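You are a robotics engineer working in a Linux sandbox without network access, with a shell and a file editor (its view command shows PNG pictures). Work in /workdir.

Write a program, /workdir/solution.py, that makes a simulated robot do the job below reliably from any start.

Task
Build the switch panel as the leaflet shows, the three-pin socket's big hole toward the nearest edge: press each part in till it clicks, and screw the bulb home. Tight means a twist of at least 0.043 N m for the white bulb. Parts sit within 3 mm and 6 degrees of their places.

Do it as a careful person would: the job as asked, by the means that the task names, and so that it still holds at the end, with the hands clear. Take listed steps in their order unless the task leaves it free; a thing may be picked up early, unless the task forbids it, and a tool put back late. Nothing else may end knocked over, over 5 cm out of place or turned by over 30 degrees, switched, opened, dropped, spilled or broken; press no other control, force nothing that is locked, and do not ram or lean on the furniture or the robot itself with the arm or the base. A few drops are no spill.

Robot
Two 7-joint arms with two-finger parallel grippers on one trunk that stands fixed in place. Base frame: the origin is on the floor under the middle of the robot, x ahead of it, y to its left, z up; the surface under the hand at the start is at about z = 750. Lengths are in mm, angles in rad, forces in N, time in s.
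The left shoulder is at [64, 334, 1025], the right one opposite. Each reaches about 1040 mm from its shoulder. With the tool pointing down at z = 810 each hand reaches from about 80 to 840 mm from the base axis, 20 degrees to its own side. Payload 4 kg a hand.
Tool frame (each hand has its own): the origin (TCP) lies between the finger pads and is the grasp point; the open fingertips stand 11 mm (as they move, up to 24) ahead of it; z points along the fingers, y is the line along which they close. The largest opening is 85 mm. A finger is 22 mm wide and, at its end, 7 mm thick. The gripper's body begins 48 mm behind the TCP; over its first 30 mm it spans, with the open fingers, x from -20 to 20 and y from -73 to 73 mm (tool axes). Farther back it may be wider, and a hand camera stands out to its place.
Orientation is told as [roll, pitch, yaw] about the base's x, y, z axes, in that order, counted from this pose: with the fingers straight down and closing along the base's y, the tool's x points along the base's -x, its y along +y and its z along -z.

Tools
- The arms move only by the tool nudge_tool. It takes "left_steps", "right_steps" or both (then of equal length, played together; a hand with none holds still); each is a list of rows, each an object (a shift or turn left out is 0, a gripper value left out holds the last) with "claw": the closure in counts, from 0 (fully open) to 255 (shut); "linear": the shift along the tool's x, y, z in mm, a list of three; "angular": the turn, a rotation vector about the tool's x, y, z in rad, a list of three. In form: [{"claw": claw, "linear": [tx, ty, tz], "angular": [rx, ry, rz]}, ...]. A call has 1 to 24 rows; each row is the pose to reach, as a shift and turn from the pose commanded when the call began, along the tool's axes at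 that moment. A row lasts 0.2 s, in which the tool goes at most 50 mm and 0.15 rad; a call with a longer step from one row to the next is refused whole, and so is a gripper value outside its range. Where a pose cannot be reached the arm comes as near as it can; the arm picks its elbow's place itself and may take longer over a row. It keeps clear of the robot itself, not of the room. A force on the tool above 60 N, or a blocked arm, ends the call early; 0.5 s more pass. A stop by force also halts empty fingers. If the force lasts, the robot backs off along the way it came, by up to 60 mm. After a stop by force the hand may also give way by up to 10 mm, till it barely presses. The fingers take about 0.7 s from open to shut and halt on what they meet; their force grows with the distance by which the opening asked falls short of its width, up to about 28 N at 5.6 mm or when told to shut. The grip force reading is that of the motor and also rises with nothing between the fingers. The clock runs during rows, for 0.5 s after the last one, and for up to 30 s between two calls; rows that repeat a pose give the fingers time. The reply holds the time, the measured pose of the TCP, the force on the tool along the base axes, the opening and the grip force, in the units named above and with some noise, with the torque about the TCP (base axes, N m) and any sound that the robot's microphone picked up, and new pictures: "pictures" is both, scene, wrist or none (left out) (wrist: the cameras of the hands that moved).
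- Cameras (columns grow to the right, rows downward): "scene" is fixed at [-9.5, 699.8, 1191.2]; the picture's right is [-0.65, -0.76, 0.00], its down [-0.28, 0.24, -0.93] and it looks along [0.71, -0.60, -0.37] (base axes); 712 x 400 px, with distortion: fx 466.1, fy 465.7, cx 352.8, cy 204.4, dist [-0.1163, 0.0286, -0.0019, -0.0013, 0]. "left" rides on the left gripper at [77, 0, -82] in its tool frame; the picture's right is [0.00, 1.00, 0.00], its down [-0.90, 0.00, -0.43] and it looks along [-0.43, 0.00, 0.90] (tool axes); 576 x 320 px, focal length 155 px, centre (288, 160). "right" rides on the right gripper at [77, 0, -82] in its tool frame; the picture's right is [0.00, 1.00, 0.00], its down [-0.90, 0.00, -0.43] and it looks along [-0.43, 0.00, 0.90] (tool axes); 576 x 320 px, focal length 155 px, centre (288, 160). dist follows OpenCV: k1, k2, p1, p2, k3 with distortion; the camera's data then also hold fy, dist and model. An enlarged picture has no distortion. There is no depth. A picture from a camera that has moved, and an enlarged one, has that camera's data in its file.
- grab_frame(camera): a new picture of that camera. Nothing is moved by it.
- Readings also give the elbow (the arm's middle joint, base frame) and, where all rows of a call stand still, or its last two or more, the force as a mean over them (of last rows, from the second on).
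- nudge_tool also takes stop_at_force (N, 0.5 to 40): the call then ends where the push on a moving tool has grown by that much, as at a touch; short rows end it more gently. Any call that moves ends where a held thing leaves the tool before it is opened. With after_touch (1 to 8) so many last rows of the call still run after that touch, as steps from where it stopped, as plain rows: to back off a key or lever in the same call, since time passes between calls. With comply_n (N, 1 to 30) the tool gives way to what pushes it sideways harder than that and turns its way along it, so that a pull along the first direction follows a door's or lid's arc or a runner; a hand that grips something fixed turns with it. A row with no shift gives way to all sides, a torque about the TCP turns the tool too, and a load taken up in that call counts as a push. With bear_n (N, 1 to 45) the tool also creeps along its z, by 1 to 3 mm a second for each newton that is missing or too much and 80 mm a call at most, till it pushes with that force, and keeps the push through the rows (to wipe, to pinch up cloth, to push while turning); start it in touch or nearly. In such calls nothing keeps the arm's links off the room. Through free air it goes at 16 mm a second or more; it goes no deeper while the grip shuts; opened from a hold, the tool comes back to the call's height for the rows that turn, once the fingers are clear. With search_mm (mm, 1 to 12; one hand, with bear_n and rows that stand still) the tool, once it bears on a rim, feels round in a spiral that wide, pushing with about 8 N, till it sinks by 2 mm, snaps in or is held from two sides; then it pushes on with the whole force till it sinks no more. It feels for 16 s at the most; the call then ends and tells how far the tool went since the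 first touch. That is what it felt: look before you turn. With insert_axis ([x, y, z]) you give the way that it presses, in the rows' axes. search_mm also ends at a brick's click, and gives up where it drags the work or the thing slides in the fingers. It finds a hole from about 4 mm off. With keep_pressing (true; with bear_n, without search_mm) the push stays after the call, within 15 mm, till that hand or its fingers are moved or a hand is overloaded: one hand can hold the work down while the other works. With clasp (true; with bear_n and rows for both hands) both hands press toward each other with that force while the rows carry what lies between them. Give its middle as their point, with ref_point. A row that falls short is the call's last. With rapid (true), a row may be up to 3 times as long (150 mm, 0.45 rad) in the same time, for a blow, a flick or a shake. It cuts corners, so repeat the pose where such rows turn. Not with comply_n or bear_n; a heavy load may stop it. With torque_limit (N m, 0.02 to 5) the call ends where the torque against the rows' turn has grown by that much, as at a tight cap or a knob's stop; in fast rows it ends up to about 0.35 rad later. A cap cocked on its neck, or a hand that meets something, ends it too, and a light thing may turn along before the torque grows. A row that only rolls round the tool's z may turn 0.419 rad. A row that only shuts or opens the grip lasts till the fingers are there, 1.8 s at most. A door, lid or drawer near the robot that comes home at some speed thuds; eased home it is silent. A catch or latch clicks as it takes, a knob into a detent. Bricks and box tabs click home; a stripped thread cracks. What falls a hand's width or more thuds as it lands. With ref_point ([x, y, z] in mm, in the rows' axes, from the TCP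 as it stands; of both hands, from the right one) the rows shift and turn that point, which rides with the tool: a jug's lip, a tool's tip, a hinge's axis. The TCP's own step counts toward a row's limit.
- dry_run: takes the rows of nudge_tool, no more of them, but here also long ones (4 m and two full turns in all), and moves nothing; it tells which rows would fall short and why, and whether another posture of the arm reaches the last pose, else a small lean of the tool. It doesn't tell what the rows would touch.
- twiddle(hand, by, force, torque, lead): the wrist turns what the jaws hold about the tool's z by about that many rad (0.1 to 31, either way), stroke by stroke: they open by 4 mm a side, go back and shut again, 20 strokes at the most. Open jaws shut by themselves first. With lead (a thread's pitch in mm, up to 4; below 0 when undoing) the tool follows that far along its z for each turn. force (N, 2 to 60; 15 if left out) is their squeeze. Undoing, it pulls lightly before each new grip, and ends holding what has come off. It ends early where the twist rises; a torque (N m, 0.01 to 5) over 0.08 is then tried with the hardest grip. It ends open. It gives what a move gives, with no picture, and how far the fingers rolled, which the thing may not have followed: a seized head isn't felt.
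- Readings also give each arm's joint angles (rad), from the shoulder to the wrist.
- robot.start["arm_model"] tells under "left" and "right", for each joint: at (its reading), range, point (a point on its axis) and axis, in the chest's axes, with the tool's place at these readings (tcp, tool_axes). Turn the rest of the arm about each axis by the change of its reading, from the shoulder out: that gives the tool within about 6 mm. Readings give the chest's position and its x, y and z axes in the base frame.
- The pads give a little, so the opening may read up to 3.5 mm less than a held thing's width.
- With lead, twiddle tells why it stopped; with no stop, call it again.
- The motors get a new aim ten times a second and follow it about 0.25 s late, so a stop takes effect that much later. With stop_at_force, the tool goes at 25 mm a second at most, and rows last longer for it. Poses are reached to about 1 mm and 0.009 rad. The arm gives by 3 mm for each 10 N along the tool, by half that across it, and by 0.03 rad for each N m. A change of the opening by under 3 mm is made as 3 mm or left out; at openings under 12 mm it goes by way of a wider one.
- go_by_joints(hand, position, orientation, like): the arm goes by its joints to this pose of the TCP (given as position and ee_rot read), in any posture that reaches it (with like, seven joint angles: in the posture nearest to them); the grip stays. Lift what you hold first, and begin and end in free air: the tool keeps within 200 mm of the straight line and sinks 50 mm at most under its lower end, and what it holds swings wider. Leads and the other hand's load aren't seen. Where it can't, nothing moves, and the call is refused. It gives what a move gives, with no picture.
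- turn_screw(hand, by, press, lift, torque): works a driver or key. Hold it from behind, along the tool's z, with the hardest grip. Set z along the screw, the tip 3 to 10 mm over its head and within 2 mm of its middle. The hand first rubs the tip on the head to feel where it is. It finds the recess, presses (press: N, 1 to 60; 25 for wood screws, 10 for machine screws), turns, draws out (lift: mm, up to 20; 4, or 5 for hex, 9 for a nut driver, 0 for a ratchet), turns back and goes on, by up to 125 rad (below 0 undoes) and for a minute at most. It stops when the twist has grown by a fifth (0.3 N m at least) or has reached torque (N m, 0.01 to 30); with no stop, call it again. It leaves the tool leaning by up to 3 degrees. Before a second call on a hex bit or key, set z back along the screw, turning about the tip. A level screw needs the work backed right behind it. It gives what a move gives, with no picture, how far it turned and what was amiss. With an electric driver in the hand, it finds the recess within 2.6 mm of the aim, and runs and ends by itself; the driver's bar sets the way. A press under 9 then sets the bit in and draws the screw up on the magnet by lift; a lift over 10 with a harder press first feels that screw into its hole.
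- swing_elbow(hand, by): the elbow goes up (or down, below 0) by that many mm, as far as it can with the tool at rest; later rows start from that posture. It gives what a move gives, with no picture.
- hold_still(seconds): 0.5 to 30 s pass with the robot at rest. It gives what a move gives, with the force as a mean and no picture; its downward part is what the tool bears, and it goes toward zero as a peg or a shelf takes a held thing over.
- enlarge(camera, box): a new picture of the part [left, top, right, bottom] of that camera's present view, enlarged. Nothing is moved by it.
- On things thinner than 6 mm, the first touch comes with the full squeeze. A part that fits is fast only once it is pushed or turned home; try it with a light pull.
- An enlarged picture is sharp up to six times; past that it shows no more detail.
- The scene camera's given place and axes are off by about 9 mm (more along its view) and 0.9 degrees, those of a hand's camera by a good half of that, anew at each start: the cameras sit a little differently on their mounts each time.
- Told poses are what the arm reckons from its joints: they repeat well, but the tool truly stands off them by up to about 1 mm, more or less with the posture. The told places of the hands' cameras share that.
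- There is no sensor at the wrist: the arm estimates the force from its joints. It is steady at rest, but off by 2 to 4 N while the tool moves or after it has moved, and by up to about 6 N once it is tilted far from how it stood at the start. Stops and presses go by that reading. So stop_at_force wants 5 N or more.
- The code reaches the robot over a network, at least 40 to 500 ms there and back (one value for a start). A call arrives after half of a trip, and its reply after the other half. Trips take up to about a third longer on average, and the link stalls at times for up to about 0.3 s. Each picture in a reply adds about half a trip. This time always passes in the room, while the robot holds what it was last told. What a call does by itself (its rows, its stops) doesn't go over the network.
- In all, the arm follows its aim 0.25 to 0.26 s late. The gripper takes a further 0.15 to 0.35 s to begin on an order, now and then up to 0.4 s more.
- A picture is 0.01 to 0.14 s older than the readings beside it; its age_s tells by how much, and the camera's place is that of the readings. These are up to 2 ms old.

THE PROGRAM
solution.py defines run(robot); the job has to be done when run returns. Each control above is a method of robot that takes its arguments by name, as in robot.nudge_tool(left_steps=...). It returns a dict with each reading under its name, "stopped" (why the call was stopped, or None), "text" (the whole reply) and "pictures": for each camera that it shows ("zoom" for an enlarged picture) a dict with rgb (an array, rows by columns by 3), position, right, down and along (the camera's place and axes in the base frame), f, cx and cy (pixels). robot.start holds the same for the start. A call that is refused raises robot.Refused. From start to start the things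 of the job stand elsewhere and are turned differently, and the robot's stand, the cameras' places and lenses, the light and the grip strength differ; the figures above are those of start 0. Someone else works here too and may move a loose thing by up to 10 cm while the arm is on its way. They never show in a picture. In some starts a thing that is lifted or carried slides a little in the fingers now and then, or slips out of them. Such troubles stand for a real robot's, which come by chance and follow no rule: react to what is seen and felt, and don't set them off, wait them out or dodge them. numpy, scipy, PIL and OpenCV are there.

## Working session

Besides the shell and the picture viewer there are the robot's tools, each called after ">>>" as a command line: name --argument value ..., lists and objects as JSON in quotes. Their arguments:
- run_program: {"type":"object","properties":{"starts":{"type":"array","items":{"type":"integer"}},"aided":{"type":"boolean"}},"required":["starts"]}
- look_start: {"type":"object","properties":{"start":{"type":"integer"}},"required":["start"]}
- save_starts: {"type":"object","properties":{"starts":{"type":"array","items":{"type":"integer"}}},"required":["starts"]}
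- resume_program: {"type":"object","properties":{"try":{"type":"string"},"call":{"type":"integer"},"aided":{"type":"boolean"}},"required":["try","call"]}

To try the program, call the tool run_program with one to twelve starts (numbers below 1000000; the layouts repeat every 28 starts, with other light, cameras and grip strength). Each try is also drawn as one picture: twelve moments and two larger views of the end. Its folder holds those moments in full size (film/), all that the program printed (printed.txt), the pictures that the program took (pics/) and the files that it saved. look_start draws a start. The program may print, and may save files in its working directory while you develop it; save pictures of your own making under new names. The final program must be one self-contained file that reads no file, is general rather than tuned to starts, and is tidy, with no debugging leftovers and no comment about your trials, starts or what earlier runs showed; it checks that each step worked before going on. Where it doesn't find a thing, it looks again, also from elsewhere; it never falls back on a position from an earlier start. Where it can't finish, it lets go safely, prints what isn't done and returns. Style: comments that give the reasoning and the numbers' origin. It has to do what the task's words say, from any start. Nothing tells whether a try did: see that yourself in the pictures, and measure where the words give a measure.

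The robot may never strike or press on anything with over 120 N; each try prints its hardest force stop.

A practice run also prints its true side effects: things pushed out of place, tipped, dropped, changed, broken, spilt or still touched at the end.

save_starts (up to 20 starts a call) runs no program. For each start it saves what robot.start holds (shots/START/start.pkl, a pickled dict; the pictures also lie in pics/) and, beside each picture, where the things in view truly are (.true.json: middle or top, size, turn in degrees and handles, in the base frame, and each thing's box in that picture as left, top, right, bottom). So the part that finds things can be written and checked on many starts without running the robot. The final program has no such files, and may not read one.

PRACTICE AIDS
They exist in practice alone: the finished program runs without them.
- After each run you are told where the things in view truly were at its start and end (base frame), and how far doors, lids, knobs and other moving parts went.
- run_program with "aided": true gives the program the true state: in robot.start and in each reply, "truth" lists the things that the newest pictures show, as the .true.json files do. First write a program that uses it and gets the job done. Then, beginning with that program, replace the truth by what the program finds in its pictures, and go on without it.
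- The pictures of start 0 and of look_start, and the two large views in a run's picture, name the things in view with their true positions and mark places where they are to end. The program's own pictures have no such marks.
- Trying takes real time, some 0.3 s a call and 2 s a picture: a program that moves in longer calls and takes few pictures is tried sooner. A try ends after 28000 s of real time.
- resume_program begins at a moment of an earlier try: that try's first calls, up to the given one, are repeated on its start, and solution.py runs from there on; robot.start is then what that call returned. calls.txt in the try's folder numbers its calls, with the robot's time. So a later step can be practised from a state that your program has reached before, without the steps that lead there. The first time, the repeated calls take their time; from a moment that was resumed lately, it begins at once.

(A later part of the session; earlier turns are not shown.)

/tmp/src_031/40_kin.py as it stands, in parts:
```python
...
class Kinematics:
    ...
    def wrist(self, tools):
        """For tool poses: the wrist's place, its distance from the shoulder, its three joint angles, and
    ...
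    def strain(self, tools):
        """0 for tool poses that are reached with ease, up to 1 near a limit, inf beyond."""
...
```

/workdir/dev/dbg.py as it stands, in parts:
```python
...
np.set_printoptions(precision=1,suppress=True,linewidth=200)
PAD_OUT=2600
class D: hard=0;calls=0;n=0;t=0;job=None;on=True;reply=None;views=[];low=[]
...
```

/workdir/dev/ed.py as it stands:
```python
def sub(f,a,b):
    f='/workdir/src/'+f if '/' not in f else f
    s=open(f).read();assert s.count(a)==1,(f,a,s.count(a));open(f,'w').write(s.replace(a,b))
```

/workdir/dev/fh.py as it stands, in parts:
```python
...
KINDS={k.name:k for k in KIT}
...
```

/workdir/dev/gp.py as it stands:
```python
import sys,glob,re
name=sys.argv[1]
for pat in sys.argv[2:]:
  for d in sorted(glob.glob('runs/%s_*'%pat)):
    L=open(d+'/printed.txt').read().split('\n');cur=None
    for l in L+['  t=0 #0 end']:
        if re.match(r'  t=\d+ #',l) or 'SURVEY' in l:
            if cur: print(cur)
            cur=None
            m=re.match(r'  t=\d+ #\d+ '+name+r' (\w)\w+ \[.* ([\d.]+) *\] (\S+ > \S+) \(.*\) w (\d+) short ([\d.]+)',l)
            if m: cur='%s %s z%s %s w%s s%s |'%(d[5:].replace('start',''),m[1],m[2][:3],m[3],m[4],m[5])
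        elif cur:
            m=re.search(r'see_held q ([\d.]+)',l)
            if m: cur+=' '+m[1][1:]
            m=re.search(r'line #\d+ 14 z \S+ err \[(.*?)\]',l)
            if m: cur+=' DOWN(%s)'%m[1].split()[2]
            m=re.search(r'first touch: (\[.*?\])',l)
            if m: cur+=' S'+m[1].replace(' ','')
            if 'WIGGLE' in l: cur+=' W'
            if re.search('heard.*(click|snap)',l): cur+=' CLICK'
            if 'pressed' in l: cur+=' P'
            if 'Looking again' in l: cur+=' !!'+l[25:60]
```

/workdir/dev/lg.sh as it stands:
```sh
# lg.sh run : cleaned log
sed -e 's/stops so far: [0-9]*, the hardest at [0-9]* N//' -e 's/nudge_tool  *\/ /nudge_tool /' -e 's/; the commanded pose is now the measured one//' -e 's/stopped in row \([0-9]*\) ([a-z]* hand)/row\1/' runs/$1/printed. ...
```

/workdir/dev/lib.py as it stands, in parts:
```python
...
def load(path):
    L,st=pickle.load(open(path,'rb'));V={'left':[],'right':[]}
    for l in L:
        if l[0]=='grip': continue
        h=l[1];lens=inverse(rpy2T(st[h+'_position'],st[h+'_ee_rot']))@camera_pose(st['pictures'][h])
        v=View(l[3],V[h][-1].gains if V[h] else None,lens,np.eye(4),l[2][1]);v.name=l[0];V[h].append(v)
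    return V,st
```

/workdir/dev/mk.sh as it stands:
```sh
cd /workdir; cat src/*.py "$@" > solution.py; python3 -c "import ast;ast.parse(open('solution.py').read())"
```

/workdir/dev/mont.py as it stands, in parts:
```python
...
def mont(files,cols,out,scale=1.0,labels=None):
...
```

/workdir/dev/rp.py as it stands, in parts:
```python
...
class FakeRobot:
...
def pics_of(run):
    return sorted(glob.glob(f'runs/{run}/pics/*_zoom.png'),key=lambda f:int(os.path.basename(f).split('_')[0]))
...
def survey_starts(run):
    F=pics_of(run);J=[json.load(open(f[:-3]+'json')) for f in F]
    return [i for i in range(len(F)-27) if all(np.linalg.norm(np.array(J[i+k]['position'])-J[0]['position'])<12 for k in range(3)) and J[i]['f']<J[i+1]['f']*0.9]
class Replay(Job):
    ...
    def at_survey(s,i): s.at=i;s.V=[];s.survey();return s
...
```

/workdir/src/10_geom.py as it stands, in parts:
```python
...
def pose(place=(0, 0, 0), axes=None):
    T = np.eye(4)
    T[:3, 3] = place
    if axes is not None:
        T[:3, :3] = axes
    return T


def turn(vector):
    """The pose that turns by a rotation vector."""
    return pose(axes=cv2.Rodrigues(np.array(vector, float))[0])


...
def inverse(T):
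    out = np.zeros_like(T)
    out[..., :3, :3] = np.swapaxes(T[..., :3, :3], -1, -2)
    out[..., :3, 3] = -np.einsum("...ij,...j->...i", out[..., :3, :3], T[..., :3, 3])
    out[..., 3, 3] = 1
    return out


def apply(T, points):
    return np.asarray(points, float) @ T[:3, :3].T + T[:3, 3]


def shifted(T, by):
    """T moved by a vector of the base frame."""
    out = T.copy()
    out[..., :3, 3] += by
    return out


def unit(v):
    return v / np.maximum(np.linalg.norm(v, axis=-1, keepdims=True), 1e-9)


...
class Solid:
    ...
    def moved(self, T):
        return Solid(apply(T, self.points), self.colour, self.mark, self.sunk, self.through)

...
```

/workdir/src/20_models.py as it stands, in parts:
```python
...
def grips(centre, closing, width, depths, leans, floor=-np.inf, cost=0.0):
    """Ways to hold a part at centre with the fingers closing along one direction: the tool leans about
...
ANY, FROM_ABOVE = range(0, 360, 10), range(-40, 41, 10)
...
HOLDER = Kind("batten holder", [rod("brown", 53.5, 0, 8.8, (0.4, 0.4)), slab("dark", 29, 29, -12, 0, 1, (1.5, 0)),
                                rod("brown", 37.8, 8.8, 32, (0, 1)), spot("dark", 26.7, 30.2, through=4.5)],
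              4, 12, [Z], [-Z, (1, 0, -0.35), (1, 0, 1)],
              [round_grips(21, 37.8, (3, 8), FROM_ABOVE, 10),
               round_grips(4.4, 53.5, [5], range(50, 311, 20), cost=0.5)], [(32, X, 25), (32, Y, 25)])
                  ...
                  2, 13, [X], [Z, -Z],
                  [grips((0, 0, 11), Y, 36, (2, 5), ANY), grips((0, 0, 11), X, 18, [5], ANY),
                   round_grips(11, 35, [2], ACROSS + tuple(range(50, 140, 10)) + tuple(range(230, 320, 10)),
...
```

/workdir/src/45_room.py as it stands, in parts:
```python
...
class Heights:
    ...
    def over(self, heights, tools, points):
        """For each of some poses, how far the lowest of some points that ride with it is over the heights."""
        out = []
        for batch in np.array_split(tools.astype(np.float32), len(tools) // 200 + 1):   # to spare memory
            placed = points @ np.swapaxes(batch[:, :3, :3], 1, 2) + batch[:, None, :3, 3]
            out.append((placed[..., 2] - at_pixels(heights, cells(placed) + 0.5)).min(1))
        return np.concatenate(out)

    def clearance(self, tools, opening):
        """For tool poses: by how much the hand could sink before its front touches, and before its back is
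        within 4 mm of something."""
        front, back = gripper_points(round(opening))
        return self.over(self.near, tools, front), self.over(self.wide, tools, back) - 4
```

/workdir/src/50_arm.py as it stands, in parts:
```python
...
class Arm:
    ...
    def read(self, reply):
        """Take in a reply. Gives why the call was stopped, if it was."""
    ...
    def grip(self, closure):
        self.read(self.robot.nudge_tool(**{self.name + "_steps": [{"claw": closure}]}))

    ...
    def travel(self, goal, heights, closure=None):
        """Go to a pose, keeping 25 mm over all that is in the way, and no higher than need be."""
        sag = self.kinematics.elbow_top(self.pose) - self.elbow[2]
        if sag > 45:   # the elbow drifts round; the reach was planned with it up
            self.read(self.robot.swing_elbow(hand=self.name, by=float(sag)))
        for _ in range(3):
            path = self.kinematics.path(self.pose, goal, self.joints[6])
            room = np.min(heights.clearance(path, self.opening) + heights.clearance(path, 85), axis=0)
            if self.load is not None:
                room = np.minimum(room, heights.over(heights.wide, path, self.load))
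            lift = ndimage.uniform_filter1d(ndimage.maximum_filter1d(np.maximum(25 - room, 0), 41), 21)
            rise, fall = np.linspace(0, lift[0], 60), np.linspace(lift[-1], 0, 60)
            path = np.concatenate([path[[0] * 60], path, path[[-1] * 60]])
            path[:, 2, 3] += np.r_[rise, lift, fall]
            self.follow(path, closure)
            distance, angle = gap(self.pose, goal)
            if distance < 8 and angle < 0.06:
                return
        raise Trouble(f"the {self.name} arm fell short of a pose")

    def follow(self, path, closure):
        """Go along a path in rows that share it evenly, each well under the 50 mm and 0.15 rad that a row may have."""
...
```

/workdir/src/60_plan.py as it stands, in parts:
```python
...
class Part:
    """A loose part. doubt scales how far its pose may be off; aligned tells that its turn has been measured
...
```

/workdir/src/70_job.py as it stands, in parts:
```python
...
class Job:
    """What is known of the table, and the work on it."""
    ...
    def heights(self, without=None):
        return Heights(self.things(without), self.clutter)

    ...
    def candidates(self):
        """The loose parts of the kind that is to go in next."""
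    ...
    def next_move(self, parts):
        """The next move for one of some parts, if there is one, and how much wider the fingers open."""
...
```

```bash
cd /workdir && sh dev/lg.sh 036_start123 200 | grep -B7 -A1 "doesn't come up"; echo; sh dev/lg.sh 036_start139 200| grep -B9 -A2 "no room for"; echo;  sh dev/lg.sh 036_start138 200| grep -B5 -A7 "met something"; echo; sh dev/lg.sh 036_start137 200| grep -B5 -A2 "isn't in the fingers"
```

```text
    fit129 see_part q 0.77 [ 541.1 -303.4  761.6] [-3.6  0.2 -0.2  0.1 -0.  -0.7] E [-0.9  0.  -0.7] -1
    fit130 see_part q 0.80 [ 541.1 -303.4  761.6] [ 2.4  0.2 -0.2  0.1  0.  -0.8] E [-0.9  0.  -0.7] -1
    fit131 see_part q 0.82 [ 541.1 -303.2  761.6] [-0.6 -2.6 -0.2  0.1  0.  -0.3] E [-0.9  0.2 -0.7] -0
    fit132 see_part q 0.74 [ 541.1 -303.5  761.6] [-0.6  3.1 -0.2  0.1 -0.  -0.7] E [-0.9 -0.1 -0.7] -1
    line #636 9 z 775.4 err [-0.2  0.2  0.7] 0.2 deg F [-2.2 -0.6  1.2] w 72.8
      #638 nudge_tool row3: the held thing left the tool
    line #638 20 z 803.7 err [ 0.1  0.  -2.1] 0.2 deg F [-2.  -1.3 -0.2] w 0.0
Looking again: the red indicator doesn't come up
    fit133 refit q 0.92 [426.7 -30.1 792. ] [-0.9  0.7 -0.   0.   0.  -0. ] E [-0.3 -0.1  0.5] -0

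    fit108 see_part q 0.64 [ 448.9 -213.5  761.3] [-3.1  0.4 -0.   0.1 -0.1 -0.5] E [-0.6 -0.3 -1. ] -1
    fit109 see_part q 0.72 [ 448.7 -213.5  761.2] [ 2.7  0.3 -0.1  0.1 -0.1 -0.3] E [-0.8 -0.3 -1.1] -1
    fit110 see_part q 0.71 [ 448.8 -213.4  761.2] [-0.2 -2.6 -0.1  0.1 -0.1 -0.3] E [-0.7 -0.3 -1. ] -1
    fit111 see_part q 0.68 [ 448.8 -213.5  761.2] [-0.2  3.3 -0.1  0.1 -0.1 -0.5] E [-0.7 -0.4 -1. ] -1
    line #459 9 z 775.6 err [-0.1 -0.1 -0.2] 0.2 deg F [-0.5 -1.7 -0.4] w 73.3
    fit112 see_held q 0.62 [ 523.7 -323.8  795.5] [-0.7 -1.2 -1.1  0.   0.1 -0.2] E [ 0.7 -0.3 -1.8] 2
    fit113 see_held q 0.72 [ 523.5 -324.7  796.2] [-0.8 -2.  -0.4  0.8 -0.  -0.1] E [ 0.5 -1.2 -1.1] 1
      #464 nudge_tool row3: the held thing left the tool
    line #464 9 z 786.5 err [-0.7  0.  -0. ] 0.4 deg F [-2.2  1.6 -1. ] w 35.9
Looking again: there is no room for the red indicator
    fit114 refit q 0.87 [460.7  -6.8 792. ] [-0.1  0.6 -0.   0.  -0.  -0.1] E [-0.3  0.2  0.5] -0
    EXAMINE #514 [ 676.7 -306.5  776.4] 2 [('green plug', 0.71, [677.0, -306.0, 772.0], 0), ('green plug', 0.7, [676.0, -306.0, 772.0], 2)]

    fit41 see_part q 0.48 [314.5 -71.1 763.2] [ 1.1 -2.5 -0.3  0.1  0.1  0.3] E [ 0.4  0.9 -0.4] 0
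    fit42 see_part q 0.43 [315.2 -72.5 761.7] [ 1.9  1.9 -0.3 -0.   0.1  0.7] E [ 1.2 -0.6 -0.3] -29
    fit43 see_part q 0.48 [314.6 -71.6 763.4] [ 1.2  3.  -0.2  0.   0.1  0.5] E [ 0.5  0.4 -0.2] 1
      #162 nudge_tool row3: force
    line #162 9 z 793.1 err [ 0.4  0.2 24.5] 0.6 deg F [-2.6  1.5  0. ] w 76.2
Looking again: the fingers met something over the fuse
    fit44 refit q 0.87 [598.3 -89.8 792. ] [ 0.3 -0.2  0.  -0.  -0.   0. ] E [0.3 0.2 0.5] 0
    EXAMINE #213 [317.4 -76.3 761.7] 2 [('fuse', 0.75, [314.0, -71.0, 760.0], 89), ('fuse', 0.27, [314.0, -71.0, 761.0], 105)]
  SURVEY #213 17 missing [] low []
  NEW []
  t=406 #213 fuse right [313.7 -71.2 760.3] 39v > 50 [ 496. -406.  761.] w 60 short 0.0 cost 4.1  slack 16
    fit45 see_part q 0.70 [313.3 -70.2 760.4] [-0.4  1.   0.2 -0.   0.1  0.4] E [-0.6  1.6 -1.5] -17
    fit46 see_part q 0.70 [313.7 -70.7 763.5] [-0.1  0.7 -0.   0.  -0.1  0.1] E [-0.4  1.3 -0.1] -0

    fit61 see_held q 0.87 [402.5 -66.9 796.9] [1.3 0.9 0.1 1.2 0.8 0.1] E [ 1.   0.  -0.3] -0
    line #271 6 z 777.6 err [-0.1 -0.7  2.1] 0.4 deg F [-0.4 -0.1  2. ] w 56.9
  t=565 #273 white switch right [400.5 -67.7 761.8] 38v > 40 (55, -46, 0) w 57 short 6.0 cost 2.0  slack 16
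    fit62 see_part q 0.94 [399.6 -67.1 761.6] [-0.9  0.5 -0.1  0.3  0.1 -0.3] E [ 0.1  0.8 -0.6] -0
    line #278 9 z 775.5 err [-0.2 -0.2  0.3] 0.3 deg F [4.2 0.7 0.1] w 73.1
Looking again: the white switch isn't in the fingers
    fit63 refit q 0.90 [555.1  96.1 792. ] [-0.3  0.2  0.   0.   0.   0.1] E [0.1 1.1 0.5] -0
  SURVEY #324 10 missing [] low []
```

```bash
cd /workdir && export OMP_NUM_THREADS=1 OPENBLAS_NUM_THREADS=1 && cat > /tmp/a.py <<'E'
exec(open('/workdir/dev/rp.py').read())
run='035_start131';F=pics_of(run);S=survey_starts(run);print(S)
cs=[int(l.split()[0]) for l in open(f'runs/{run}/calls.txt') if 'enlarge' in l]
sel=[i for i in range(S[1]-7,S[-1]+36) if not any(s<=i<s+28 for s in S)]
for i in sel:
    c=json.load(open(F[i][:-3]+'json'));print(i,cs[i],np.round(c['position']),np.round(c['along'],2),end=' | ')
print([cs[s] for s in S])
mont([F[i] for i in sel][:25],5,'view/m.png',0.55,[cs[i] for i in sel])
E
python3 /tmp/a.py; grep -vE "nudge_tool$|enlarge$" runs/035_start131/calls.txt | tr '\n' ';'; sh dev/lg.sh 036_start131 | grep -A3 "t=.*holder" | head -20; cat src/40_kin.py
```

```text
[0, 52, 88, 122]
45 133 [419. -98. 979.] [-0.06 -0.25 -0.97] | 46 144 [ 484. -120.  991.] [-0.26  0.07 -0.96] | 47 154 [ 696. -288.  926.] [-0.34 -0.27 -0.9 ] | 48 161 [458.  64. 945.] [-0.11 -0.42 -0.9 ] | 49 162 [458.  64. 945.] [-0.11 -0.42 -0.9 ] | 50 163 [458.  64. 945.] [-0.11 -0.42 -0.9 ] | 51 172 [ 748. -459.  865.] [ 0.83  0.23 -0.51] | 80 221 [ 880. -383.  980.] [ 0.22 -0.12 -0.97] | 81 223 [ 765. -452.  907.] [ 0.75  0.2  -0.63] | 82 225 [ 381. -424.  971.] [ 0.12  0.21 -0.97] | 83 227 [ 406. -517.  928.] [ 0.    0.64 -0.77] | 84 229 [ 902. -356.  970.] [ 0.24  0.07 -0.97] | 85 232 [ 783. -387.  865.] [ 0.83  0.22 -0.51] | 86 233 [ 783. -387.  865.] [ 0.83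  0.22 -0.51] | 87 236 [ 954. -343.  969.] [ 0.23  0.12 -0.97] | 116 293 [ 408. -325.  970.] [-0.   -0.24 -0.97] | 117 295 [ 476. -498.  927.] [-0.32  0.55 -0.77] | 118 297 [ 901. -355.  970.] [ 0.24  0.06 -0.97] | 119 300 [ 783. -386.  864.] [ 0.84  0.23 -0.5 ] | 120 301 [ 783. -386.  864.] [ 0.84  0.23 -0.5 ] | 121 304 [ 954. -341.  970.] [ 0.23  0.11 -0.97] | 150 362 [ 382. -332.  968.] [ 0.12 -0.21 -0.97] | 151 364 [ 527. -447.  925.] [-0.55  0.32 -0.77] | 152 366 [ 902. -353.  974.] [ 0.24  0.06 -0.97] | 153 369 [ 783. -384.  864.] [ 0.84  0.22 -0.5 ] | 154 370 [ 783. -384.  864.] [ 0.84  0.22 -0.5 ] | 155 373 [ 938. -350.  948.] [ 0.36  0.2  -0.91] | 156 379 [ 616. -254.  924.] [ 0.1  -0.4  -0.91] | 157 386 [ 490. -411.  863.] [ 0.61  0.62 -0.5 ] | [6, 178, 250, 318]
100 208.8 s swing_elbow;152 334.6 s go_by_joints;159 346.6 s swing_elbow;359 689.3 s swing_elbow;384 746.2 s swing_elbow;388 753.8 s swing_elbow;563 1078.8 s swing_elbow;581 1111.4 s swing_elbow;640 1216.5 s swing_elbow;678 1296.2 s swing_elbow;700 1352.9 s swing_elbow;731 1406.2 s swing_elbow;738 1485.7 s twiddle;739 1498.7 s twiddle;  t=367 #171 batten holder right [ 925.6 -410.2  761.8] 40 > 39 (126, 42, 0) w 37.8 short 0.0 cost 1.0  slack 16
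    fit48 see_part q 0.92 [ 928.5 -410.1  761.9] [3.  0.1 0.1 0.  0.1 0. ] E [-0.5 -0.1 -0.1] -1
    line #175 9 z 798.0 err [-0.3 -0.8 -0.2] 0.4 deg F [-0.5  3.6 -2.2] w 54.4
    fit49 see_held q 0.90 [476.4 119.  839.8] [-1.2  1.   0.4 -0.1 -0.2 -0. ] E [-1.7  1.  -0.2] 0


# ----------------------------------------------------------------------------------------------
# What an arm can reach
# ----------------------------------------------------------------------------------------------

DOWN = np.diag([-1.0, 1.0, -1.0])   # the tool's axes at roll, pitch and yaw 0


class Kinematics:
    """With all joints at 0 the arm points straight up and its axes are z, y, z, y, z, y, z in turn.
    They miss each other by 12 mm at most, so a ball shoulder and a ball wrist, with the elbow straight
    up between them, are model enough for choosing poses; the robot itself finds the exact postures."""

    def __init__(self, model, chest):
        points, axes = np.array(model["point"]) + chest, unit(np.array(model["axis"]))
        tool = pose(np.array(model["tcp"]) + chest, np.array(model["tool_axes"]).T)
        for j, reading in enumerate(model["at"]):
            back = pose(points[j]) @ turn(-axes[j] * reading) @ pose(-points[j])
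            points[j + 1:], axes[j + 1:], tool = apply(back, points[j + 1:]), axes[j + 1:] @ back[:3, :3].T, back @ tool
        self.tool_axes, self.signs = tool[:3, :3], np.sign(axes.sum(1))[4:]
        self.limits = np.array(model["range"])[4:, 1]
        self.shoulder = np.r_[points[0, :2], points[1, 2]]
        self.upper, self.fore = points[3, 2] - points[1, 2], points[5, 2] - points[3, 2]
        self.hand = tool[2, 3] - points[5, 2]

    def wrist(self, tools):
        """For tool poses: the wrist's place, its distance from the shoulder, its three joint angles, and
        by how much the upper arm leans toward it."""
        place = tools[:, :3, 3] - self.hand * tools[:, :3, 2]
        span, out = np.linalg.norm(place - self.shoulder, axis=1), unit(place - self.shoulder)
        cosine = np.clip((self.fore ** 2 + span ** 2 - self.upper ** 2) / (2 * self.fore * span), -1, 1)[:, None]
        hinge = unit(np.cross(Z, out))
        fore = cosine * out - np.sqrt(1 - cosine ** 2) * np.cross(out, hinge)
        R = np.stack([np.cross(hinge, fore), hinge, fore], 1) @ tools[:, :3, :3] @ self.tool_axes.T
        angles = np.c_[np.arctan2(R[:, 1, 2], R[:, 0, 2]), np.arccos(np.clip(R[:, 2, 2], -1, 1)),
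                       np.arctan2(R[:, 2, 1], -R[:, 2, 0])]
        lean = np.arccos(out[:, 2]) - np.arcsin(np.sqrt(1 - cosine[:, 0] ** 2) * self.fore / self.upper)
        return place, span, angles * self.signs, lean

    def strain(self, tools):
        """0 for tool poses that are reached with ease, up to 1 near a limit, inf beyond."""
        place, span, angles, lean = self.wrist(tools)
        swing, bend, roll = np.abs(angles).T
        # Each term is a margin in units of a comfortable one. Stretched out, or with the wrist straight or
        # the upper arm upright, small moves of the tool take large ones of the joints. The last two keep
        # the wrist off the trunk and off the other arm where that is parked.
        least = np.min([(self.upper + self.fore - 9 - span) / 50, (span - 275) / 60, (lean - 0.08) / 0.2,
                        (self.limits[1] - 0.1 - bend) / 0.3, (bend - 0.2) / 0.35,
                        (2.2 - swing) / 0.8, (self.limits[2] - 0.2 - roll) / 0.4,
                        (place[:, 0] - 190) / 100, (place[:, 1] * np.sign(self.shoulder[1]) + 200) / 120], axis=0)
        return np.where(least > 0, (1 - np.minimum(least, 1)) ** 2, np.inf)

    def elbow_top(self, tool):
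        """How high the elbow can be."""
        return self.shoulder[2] + self.upper * np.cos(self.wrist(tool[None])[3][0])

    def path(self, start, goal, roll):
        """Poses along a straight line. The tool tips over by the shortest way, but rolls about its own
        axis whichever way round keeps the last joint, now at the angle roll, farthest from its limit."""
        share = np.linspace(0, 1, 200)[:, None]
        tipping = unit(np.cross(start[:3, 2], goal[:3, 2])) * angle_between(start[:3, 2], goal[:3, 2])
        rest = untwist(inverse(turn(tipping) @ start) @ goal)[5]
        paths = np.tile(np.eye(4), (3, len(share), 1, 1))
        for path, rolling in zip(paths, (rest, rest - 2 * np.pi, rest + 2 * np.pi)):
            path[:, :3, 3] = start[:3, 3] * (1 - share) + goal[:3, 3] * share
            path[:, :3, :3] = (Rotation.from_rotvec(share * tipping).as_matrix() @ start[:3, :3]
                               @ Rotation.from_rotvec(share * Z * rolling).as_matrix())
        rolls = np.unwrap([self.wrist(path)[2][:, 2] for path in paths])
        return paths[np.argmin(np.abs(roll + rolls[:, -1] - rolls[:, 0]))]
```

View /workdir/view/m.png

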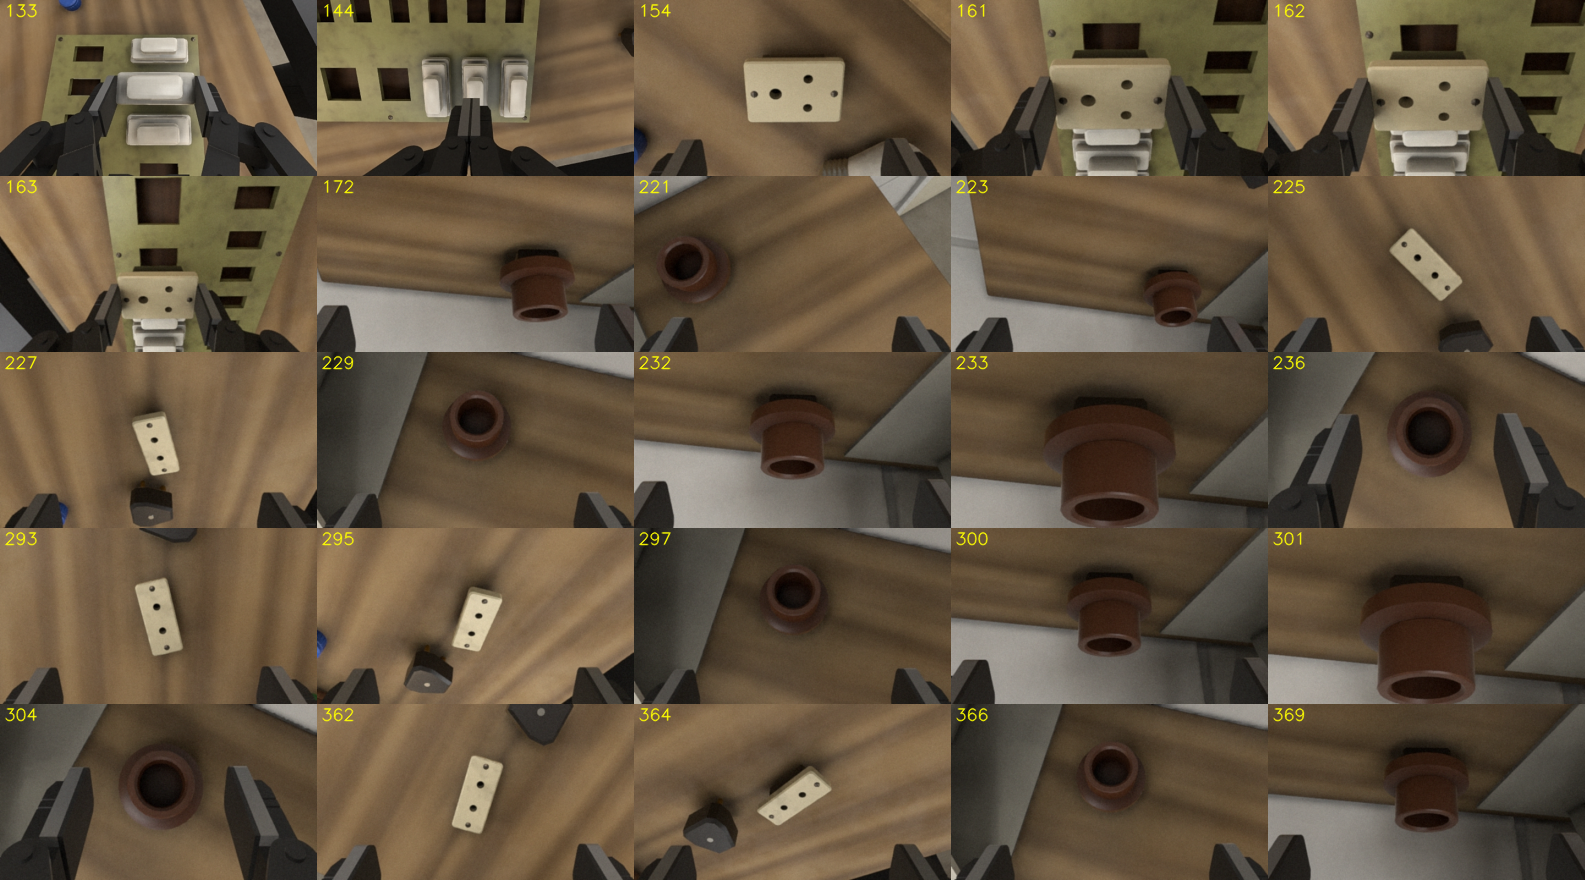

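```bash
cd /workdir && export OMP_NUM_THREADS=1 OPENBLAS_NUM_THREADS=1 && sed -n 236,249p runs/035_start131/calls.txt | tr '\n' ';'; cat src/45_room.py | sed -n 1,113p; cat > /tmp/a.py <<'E'
exec(open('/workdir/dev/rp.py').read())
run='035_start131';j=Replay(run);j.at_survey(0)
for k,at in list(j.todo[:4]):
    j.built=j.built+[s.moved(pose(at)) for s in k.solids];j.loose.remove([p for p in j.loose if p.kind is k][0]);j.todo.remove((k,at))
j.at_survey(52);pickle.dump((j.panel,j.top,j.clutter,[(p.kind.name,p.pose) for p in j.loose],j.built),open('/tmp/131.pkl','wb'))
print([(p.kind.name,p.pose[:3,3]) for p in j.loose if p.kind is HOLDER])
E
python3 /tmp/a.py
```

```text
236 480.7 s enlarge;237 482.0 s nudge_tool;238 483.9 s nudge_tool;239 485.8 s nudge_tool;240 487.8 s nudge_tool;241 489.2 s nudge_tool;242 490.5 s nudge_tool;243 491.9 s nudge_tool;244 494.5 s nudge_tool;245 497.0 s nudge_tool;246 499.0 s nudge_tool;247 500.6 s nudge_tool;248 504.7 s nudge_tool;249 505.7 s nudge_tool;

# ----------------------------------------------------------------------------------------------
# What stands in the way
# ----------------------------------------------------------------------------------------------

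CELL = 2.0   # the side of a cell in the maps of the table
GROUND = ground_grid((650, 0), 450, CELL, TABLE)[:, 175:-175]   # x from 100 to 1200, y within 900


def cells(points):
    """The columns and rows of GROUND under some points."""
    return (points[..., :2] - GROUND[0, 0, :2].astype(points.dtype)) / CELL


def patch(mm):
    return np.ones((round(mm / CELL) | 1,) * 2, np.uint8)


def grown(mask, mm):
    return cv2.dilate(mask.astype(np.uint8), patch(2 * mm)) > 0


def opened(mask, mm):
    """What is left of a mask where it is at least so wide."""
    return cv2.morphologyEx(mask.astype(np.uint8), cv2.MORPH_OPEN, patch(mm)) > 0


def closed(mask, mm):
    """A mask with its gaps filled where they are under so wide."""
    return cv2.morphologyEx(mask.astype(np.uint8), cv2.MORPH_CLOSE, patch(mm)) > 0


def wood_behind(views, points):
    """Whether some picture shows wood where a point is: then nothing of another colour is there."""
    return np.any([view.shows(points) & (at_pixels(view.odds()[..., 0], view.project(points)) > 60)
                   for view in views], axis=0)


def say(view):
    """How much a view counts at each cell of the ground: the steeper and the sharper, the more."""
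    return view.shows(GROUND) * unit(view.eye - GROUND)[..., 2] ** 10 * view.f ** 2


def find_table(views):
    """The cells of the table's top: the hull of the largest patch that the views agree is wood."""
    votes = sum(say(view) * (at_pixels(view.odds()[..., 0], view.project(GROUND)) - 50.0) for view in views)
    wood = ndimage.label(opened(votes > 0, 30))[0]
    largest = np.argwhere(wood == 1 + np.argmax(np.bincount(wood.ravel(), minlength=2)[1:]))[:, ::-1]
    return cv2.fillConvexPoly(np.zeros(wood.shape, np.uint8), cv2.convexHull(largest.astype(np.int32)), 1) > 0


def find_leaflets(views, top, panel):
    """The heights of what is large and has the table in front of it: the leaflets, which lean back by
    35 degrees (taken as 30), and the wall."""
    wood, covered = opened(wood_behind(views, GROUND), 10), Heights([(PANEL, panel)]).wide > 0
    large = opened(~wood & ~covered & (np.cumsum(top, axis=1) > 300 / CELL), 90)
    large = grown(large, 15) & ~wood
    return np.minimum(np.cumsum(large, axis=1) * CELL * np.tan(np.pi / 3), 400) + 8 * large


def find_clutter(views, things, top, leaflets):
    """The heights of all that is not known: where the steepest pictures show something other than plain
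    wood. That takes in the rack, which has the table's colour but sharp edges. It is 20 mm high, and
    nothing small on the table is over 50."""
    odd, weights = np.zeros((2, *top.shape))
    for view in views:
        uv = view.project(GROUND)
        unknown = cv2.dilate((view.expected(things) >= 0).astype(np.uint8), np.ones((7, 7))) == 0
        weight = say(view) * at_pixels(unknown, uv)
        shade = tones(cv2.GaussianBlur(view.rgb, (0, 0), 1))[..., 2]
        odd += weight * at_pixels((view.odds()[..., 0] < 40) | (np.hypot(*np.gradient(shade)) > 0.05), uv)
        weights += weight
    # Known things cast shadows, and a leaflet hides the table on either side of it.
    plain = grown(Heights(things).top > 0, 11) | grown(~top, 11) | ndimage.maximum_filter1d(leaflets > 0, 81, axis=0)
    small = opened(closed((odd > 0.5 * weights) & ~plain, 20), 10) & ~plain
    level = np.zeros(top.shape)
    level[small] = np.where(wood_behind(views, GROUND[small] + 22 * Z), 22, 50)
    return (TABLE + np.maximum(leaflets, level)).astype(np.float32)


class Heights:
    """How high the clutter and some known things stand over each cell of the ground. As nothing overhangs
    in such a map, a hand that is clear at a pose is also clear on its way straight up from there."""

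    def __init__(self, things, clutter=0.0):
        top = np.zeros(GROUND.shape[:2], np.float32) + np.float32(clutter)
        for solids, T in things:
            for points in (apply(T, solid.points) for solid in solids if not solid.mark):
                outline = cv2.convexHull(np.round(cells(points)).astype(np.int32))
                x, y, width, length = cv2.boundingRect(np.maximum(outline, 0))
                part = top[y:y + length, x:x + width]
                if part.size:
                    level = float(points[:, 2].max())
                    sheet = cv2.fillConvexPoly(np.zeros_like(part), outline - np.int32((x, y)), level)
                    np.maximum(part, sheet, out=part)
        self.top = top
        # The hand's front gets 2 mm of room on all sides. Its back gets 12, as it is tested at coarser points.
        self.near, self.wide = cv2.dilate(top, patch(6)), cv2.dilate(top, patch(26))

    def over(self, heights, tools, points):
        """For each of some poses, how far the lowest of some points that ride with it is over the heights."""
        out = []
        for batch in np.array_split(tools.astype(np.float32), len(tools) // 200 + 1):   # to spare memory
            placed = points @ np.swapaxes(batch[:, :3, :3], 1, 2) + batch[:, None, :3, 3]
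            out.append((placed[..., 2] - at_pixels(heights, cells(placed) + 0.5)).min(1))
        return np.concatenate(out)

    def clearance(self, tools, opening):
        """For tool poses: by how much the hand could sink before its front touches, and before its back is
        within 4 mm of something."""
        front, back = gripper_points(round(opening))
        return self.over(self.near, tools, front), self.over(self.wide, tools, back) - 4
  closer [656. 419. 764.] 2
  closer [ 407. -376.  764.] 2
  closer [ 929. -410.  772.] 2
  closer [ 408. -379.  762.] 2
  closer [ 955. -341.  764.] 3
[('batten holder', array([ 964.19, -338.46,  761.96]))]
```

```bash
cd /workdir && export OMP_NUM_THREADS=1 OPENBLAS_NUM_THREADS=1 && cat > /tmp/a.py <<'E'
exec(open('/workdir/dev/rp.py').read())
j=Job(FakeRobot());j.panel,j.top,j.clutter,L,j.built=pickle.load(open('/tmp/131.pkl','rb'));j.loose=[Part(KINDS[k],T) for k,T in L];j.todo=j.todo[4:]
a=j.arms[1];a.pose=a.stations[0];j.arms[0].pose=j.arms[0].stations[0]
K=a.kinematics;print(K.upper,K.fore,K.hand,K.shoulder)
part=j.candidates()[0]
for yaw in (0,.4,.8,1.2):
    a.tried=[];P=part.pose.copy();part.pose=P@turn(Z*yaw)
    m,slack=j.next_move([part]);tool=part.pose@m.grip.pose;held=inverse(m.grip.pose);H=j.heights(part);load=apply(held,HOLDER.points)
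    start=shifted(tool,30*Z);goal=shifted(m.goal@m.grip.pose,47*Z)
    path=K.path(start,goal,0);room=np.min(H.clearance(path,38)+H.clearance(path,85),axis=0);room=np.minimum(room,H.over(H.wide,path,load))
    lift=ndimage.uniform_filter1d(ndimage.maximum_filter1d(np.maximum(25-room,0),41),21);path[:,2,3]+=lift
    print(m.cost,tool[:3,3],tool[:3,2],m.goal[:3,3]);print(' room',room[:100:10],'\n lift',lift[:100:10],'\n span',K.wrist(path)[1][:100:10],'\n strain',K.strain(path)[:100:10],K.strain(np.array([tool,start])))
    part.pose=P
E
python3 /tmp/a.py
```

```text
420.7431422919137 314.4125560520745 309.5029888707784 [  60.1 -330.1 1024.8]
5.491653804970805 [ 954.09 -344.73  776.32] [ 0.65  0.4  -0.64] [600. 238. 762.]
 room [  29.94 -196.88 -189.56 -157.55 -125.54  -93.53  -61.12  -26.04    5.99   34.71] 
 lift [225.67 225.67 225.67 224.35 210.86 182.62 149.97 117.47  84.98  52.59] 
 span [735.68 711.64 688.87 667.08 643.   616.37 591.23 569.31 550.98 536.6 ] 
 strain [ inf 0.5  0.06 0.   0.   0.04 0.31 0.76  inf  inf] [0.41 0.37]
2.8890249676562023 [ 952.52 -343.86  798.25] [ 0.58  0.27 -0.77] [475.25 119.29 792.  ]
 room [ -23.07 -161.21 -162.92 -119.69  -76.14  -32.2    14.75   44.42   46.69   27.29] 
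 lift [200.02 200.02 200.02 197.89 181.64 145.73 101.17  56.44  18.31   0.94] 
 span [757.36 741.96 727.05 711.87 692.09 666.28 639.51 615.15 594.59 578.84] 
 strain [ inf  inf  inf 0.51 0.1  0.   0.   0.   0.   0.  ] [0.71 0.75]
4.445025923117907 [ 954.18 -344.88  776.32] [ 0.65  0.41 -0.64] [ 622. -282.  762.]
 room [29.94 27.06 24.86 14.83  7.34 -2.48 -1.25 -2.26 -1.96 -1.34] 
 lift [ 4.08  8.11 18.39 26.04 27.58 27.58 27.57 27.43 27.28 28.85] 
 span [708.94 690.06 673.37 658.88 646.08 635.06 625.92 618.59 613.03 609.38] 
 strain [0.43 0.08 0.   0.01 0.04 0.08 0.09 0.05 0.01 0.  ] [0.47 0.43]
3.013004823490772 [ 952.6  -344.03  798.25] [ 0.58  0.28 -0.77] [475.25 119.29 792.  ]
 room [  29.94  -76.02 -161.59 -121.39  -77.81  -31.79   12.38   41.17   43.19   25.6 ] 
 lift [197.93 197.93 197.93 196.42 181.15 146.08 102.22  57.69  19.11   1.3 ] 
 span [758.29 750.65 743.75 736.99 725.82 708.48 689.97 673.58 660.85 653.38] 
 strain [ inf  inf  inf  inf 0.99 0.42 0.08 0.   0.   0.  ] [0.77 0.8 ]
```

```bash
cd /workdir && export OMP_NUM_THREADS=1 OPENBLAS_NUM_THREADS=1 && python3 - <<'E'
exec(open('dev/ed.py').read())
sub('40_kin.py','''        self.hand = tool[2, 3] - points[5, 2]
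''','''        self.hand = tool[2, 3] - points[5, 2]
        self.reach = self.upper + self.fore - 9   # of the wrist, with the elbow still bent by 0.3 rad
''')
sub('40_kin.py','[(self.upper + self.fore - 9 - span) / 50,','[(self.reach - span) / 50,')
sub('40_kin.py','''    def elbow_top(self, tool):''','''    def drawn_in(self, tools):
        """Some tool poses, those out of reach brought nearer to the shoulder at their own level."""
        out, tools = self.wrist(tools)[0] - self.shoulder, tools.copy()
        most = np.sqrt(np.maximum(self.reach ** 2 - out[:, 2] ** 2, 0))
        tools[:, :2, 3] -= unit(out[:, :2]) * np.maximum(np.hypot(*out[:, :2].T) - most, 0)[:, None]
        return tools

    def elbow_top(self, tool):''')
sub('50_arm.py','self.follow(path, closure)','self.follow(self.kinematics.drawn_in(path), closure)')
sub('20_models.py','[grips((0, 0, 11), Y, 36, (2, 5), ANY), grips((0, 0, 11), X, 18, [5], ANY),','''# Held by its round ends, it tips over easily when its pins miss.
                  [grips((0, 0, 11), X, 18, [5], ANY), grips((0, 0, 11), Y, 36, (2, 5), ANY, cost=0.2),''')
E
python3 -c "
import numpy as np
u,f=420.7,314.4;r=u+f-9;print(np.pi-np.arccos((u*u+f*f-r*r)/(2*u*f)))"
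sed -i "s/path\[:,2,3\]+=lift/path[:,2,3]+=lift;p2=K.drawn_in(path);print(' in',np.linalg.norm(p2-path,axis=(1,2))[:100:10],np.min(H.clearance(p2,38)+H.clearance(p2,85)))/" /tmp/a.py; python3 /tmp/a.py | grep " in "; grep -n "GREEN_PLUG = " -A6 src/20_models.py; grep -l "green plug.* w 18" runs/*/printed.txt | tr '\n' ' '; python3 dev/gp.py 'green plug' 0{10..25} | grep w18
```

```text
0.31663895925928776
 in [9.92 0.   0.   0.   0.   0.   0.   0.   0.   0.  ] 28.28833
 in [32.99 16.77  0.95  0.    0.    0.    0.    0.    0.    0.  ] 49.964172
 in [0. 0. 0. 0. 0. 0. 0. 0. 0. 0.] 25.0
 in [33.93 26.01 18.79 11.62  0.    0.    0.    0.    0.    0.  ] 50.866882
188:GREEN_PLUG = Kind("green plug", [slab("green", 18, 36, 0, 22, 8, (2.6, 2.6)), pin(4.9, (0, -9.5)), pin(4.9, (0, 9.5))],
189-                  2, 13, [X], [Z, -Z],
190-                  # Held by its round ends, it tips over easily when its pins miss.
191-                  [grips((0, 0, 11), X, 18, [5], ANY), grips((0, 0, 11), Y, 36, (2, 5), ANY, cost=0.2),
192-                   round_grips(11, 35, [2], ACROSS + tuple(range(50, 140, 10)) + tuple(range(230, 320, 10)),
193-                               cost=0.6, turns=[-18, 18])], [(22, X, 0), (22, Y, 0)])
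194-BLACK_PLUG = Kind("black plug",Traceback (most recent call last):
  File "/workdir/dev/gp.py", line 5, in <module>
    L=open(d+'/printed.txt').read().split('\n');cur=None
      ~~~~^^^^^^^^^^^^^^^^^^
FileNotFoundError: [Errno 2] No such file or directory: 'runs/024_start23/printed.txt'
```

```bash
cd /workdir && sed -i 's/^PAD_OUT=2600/PAD_OUT=2600/' dev/dbg.py && sh dev/mk.sh dev/dbg.py && rm -rf runs/0{10..25}_*/pics && df -h . | tail -1
```

```text
/dev/vda        252G  5.7G   76G   7% /
```

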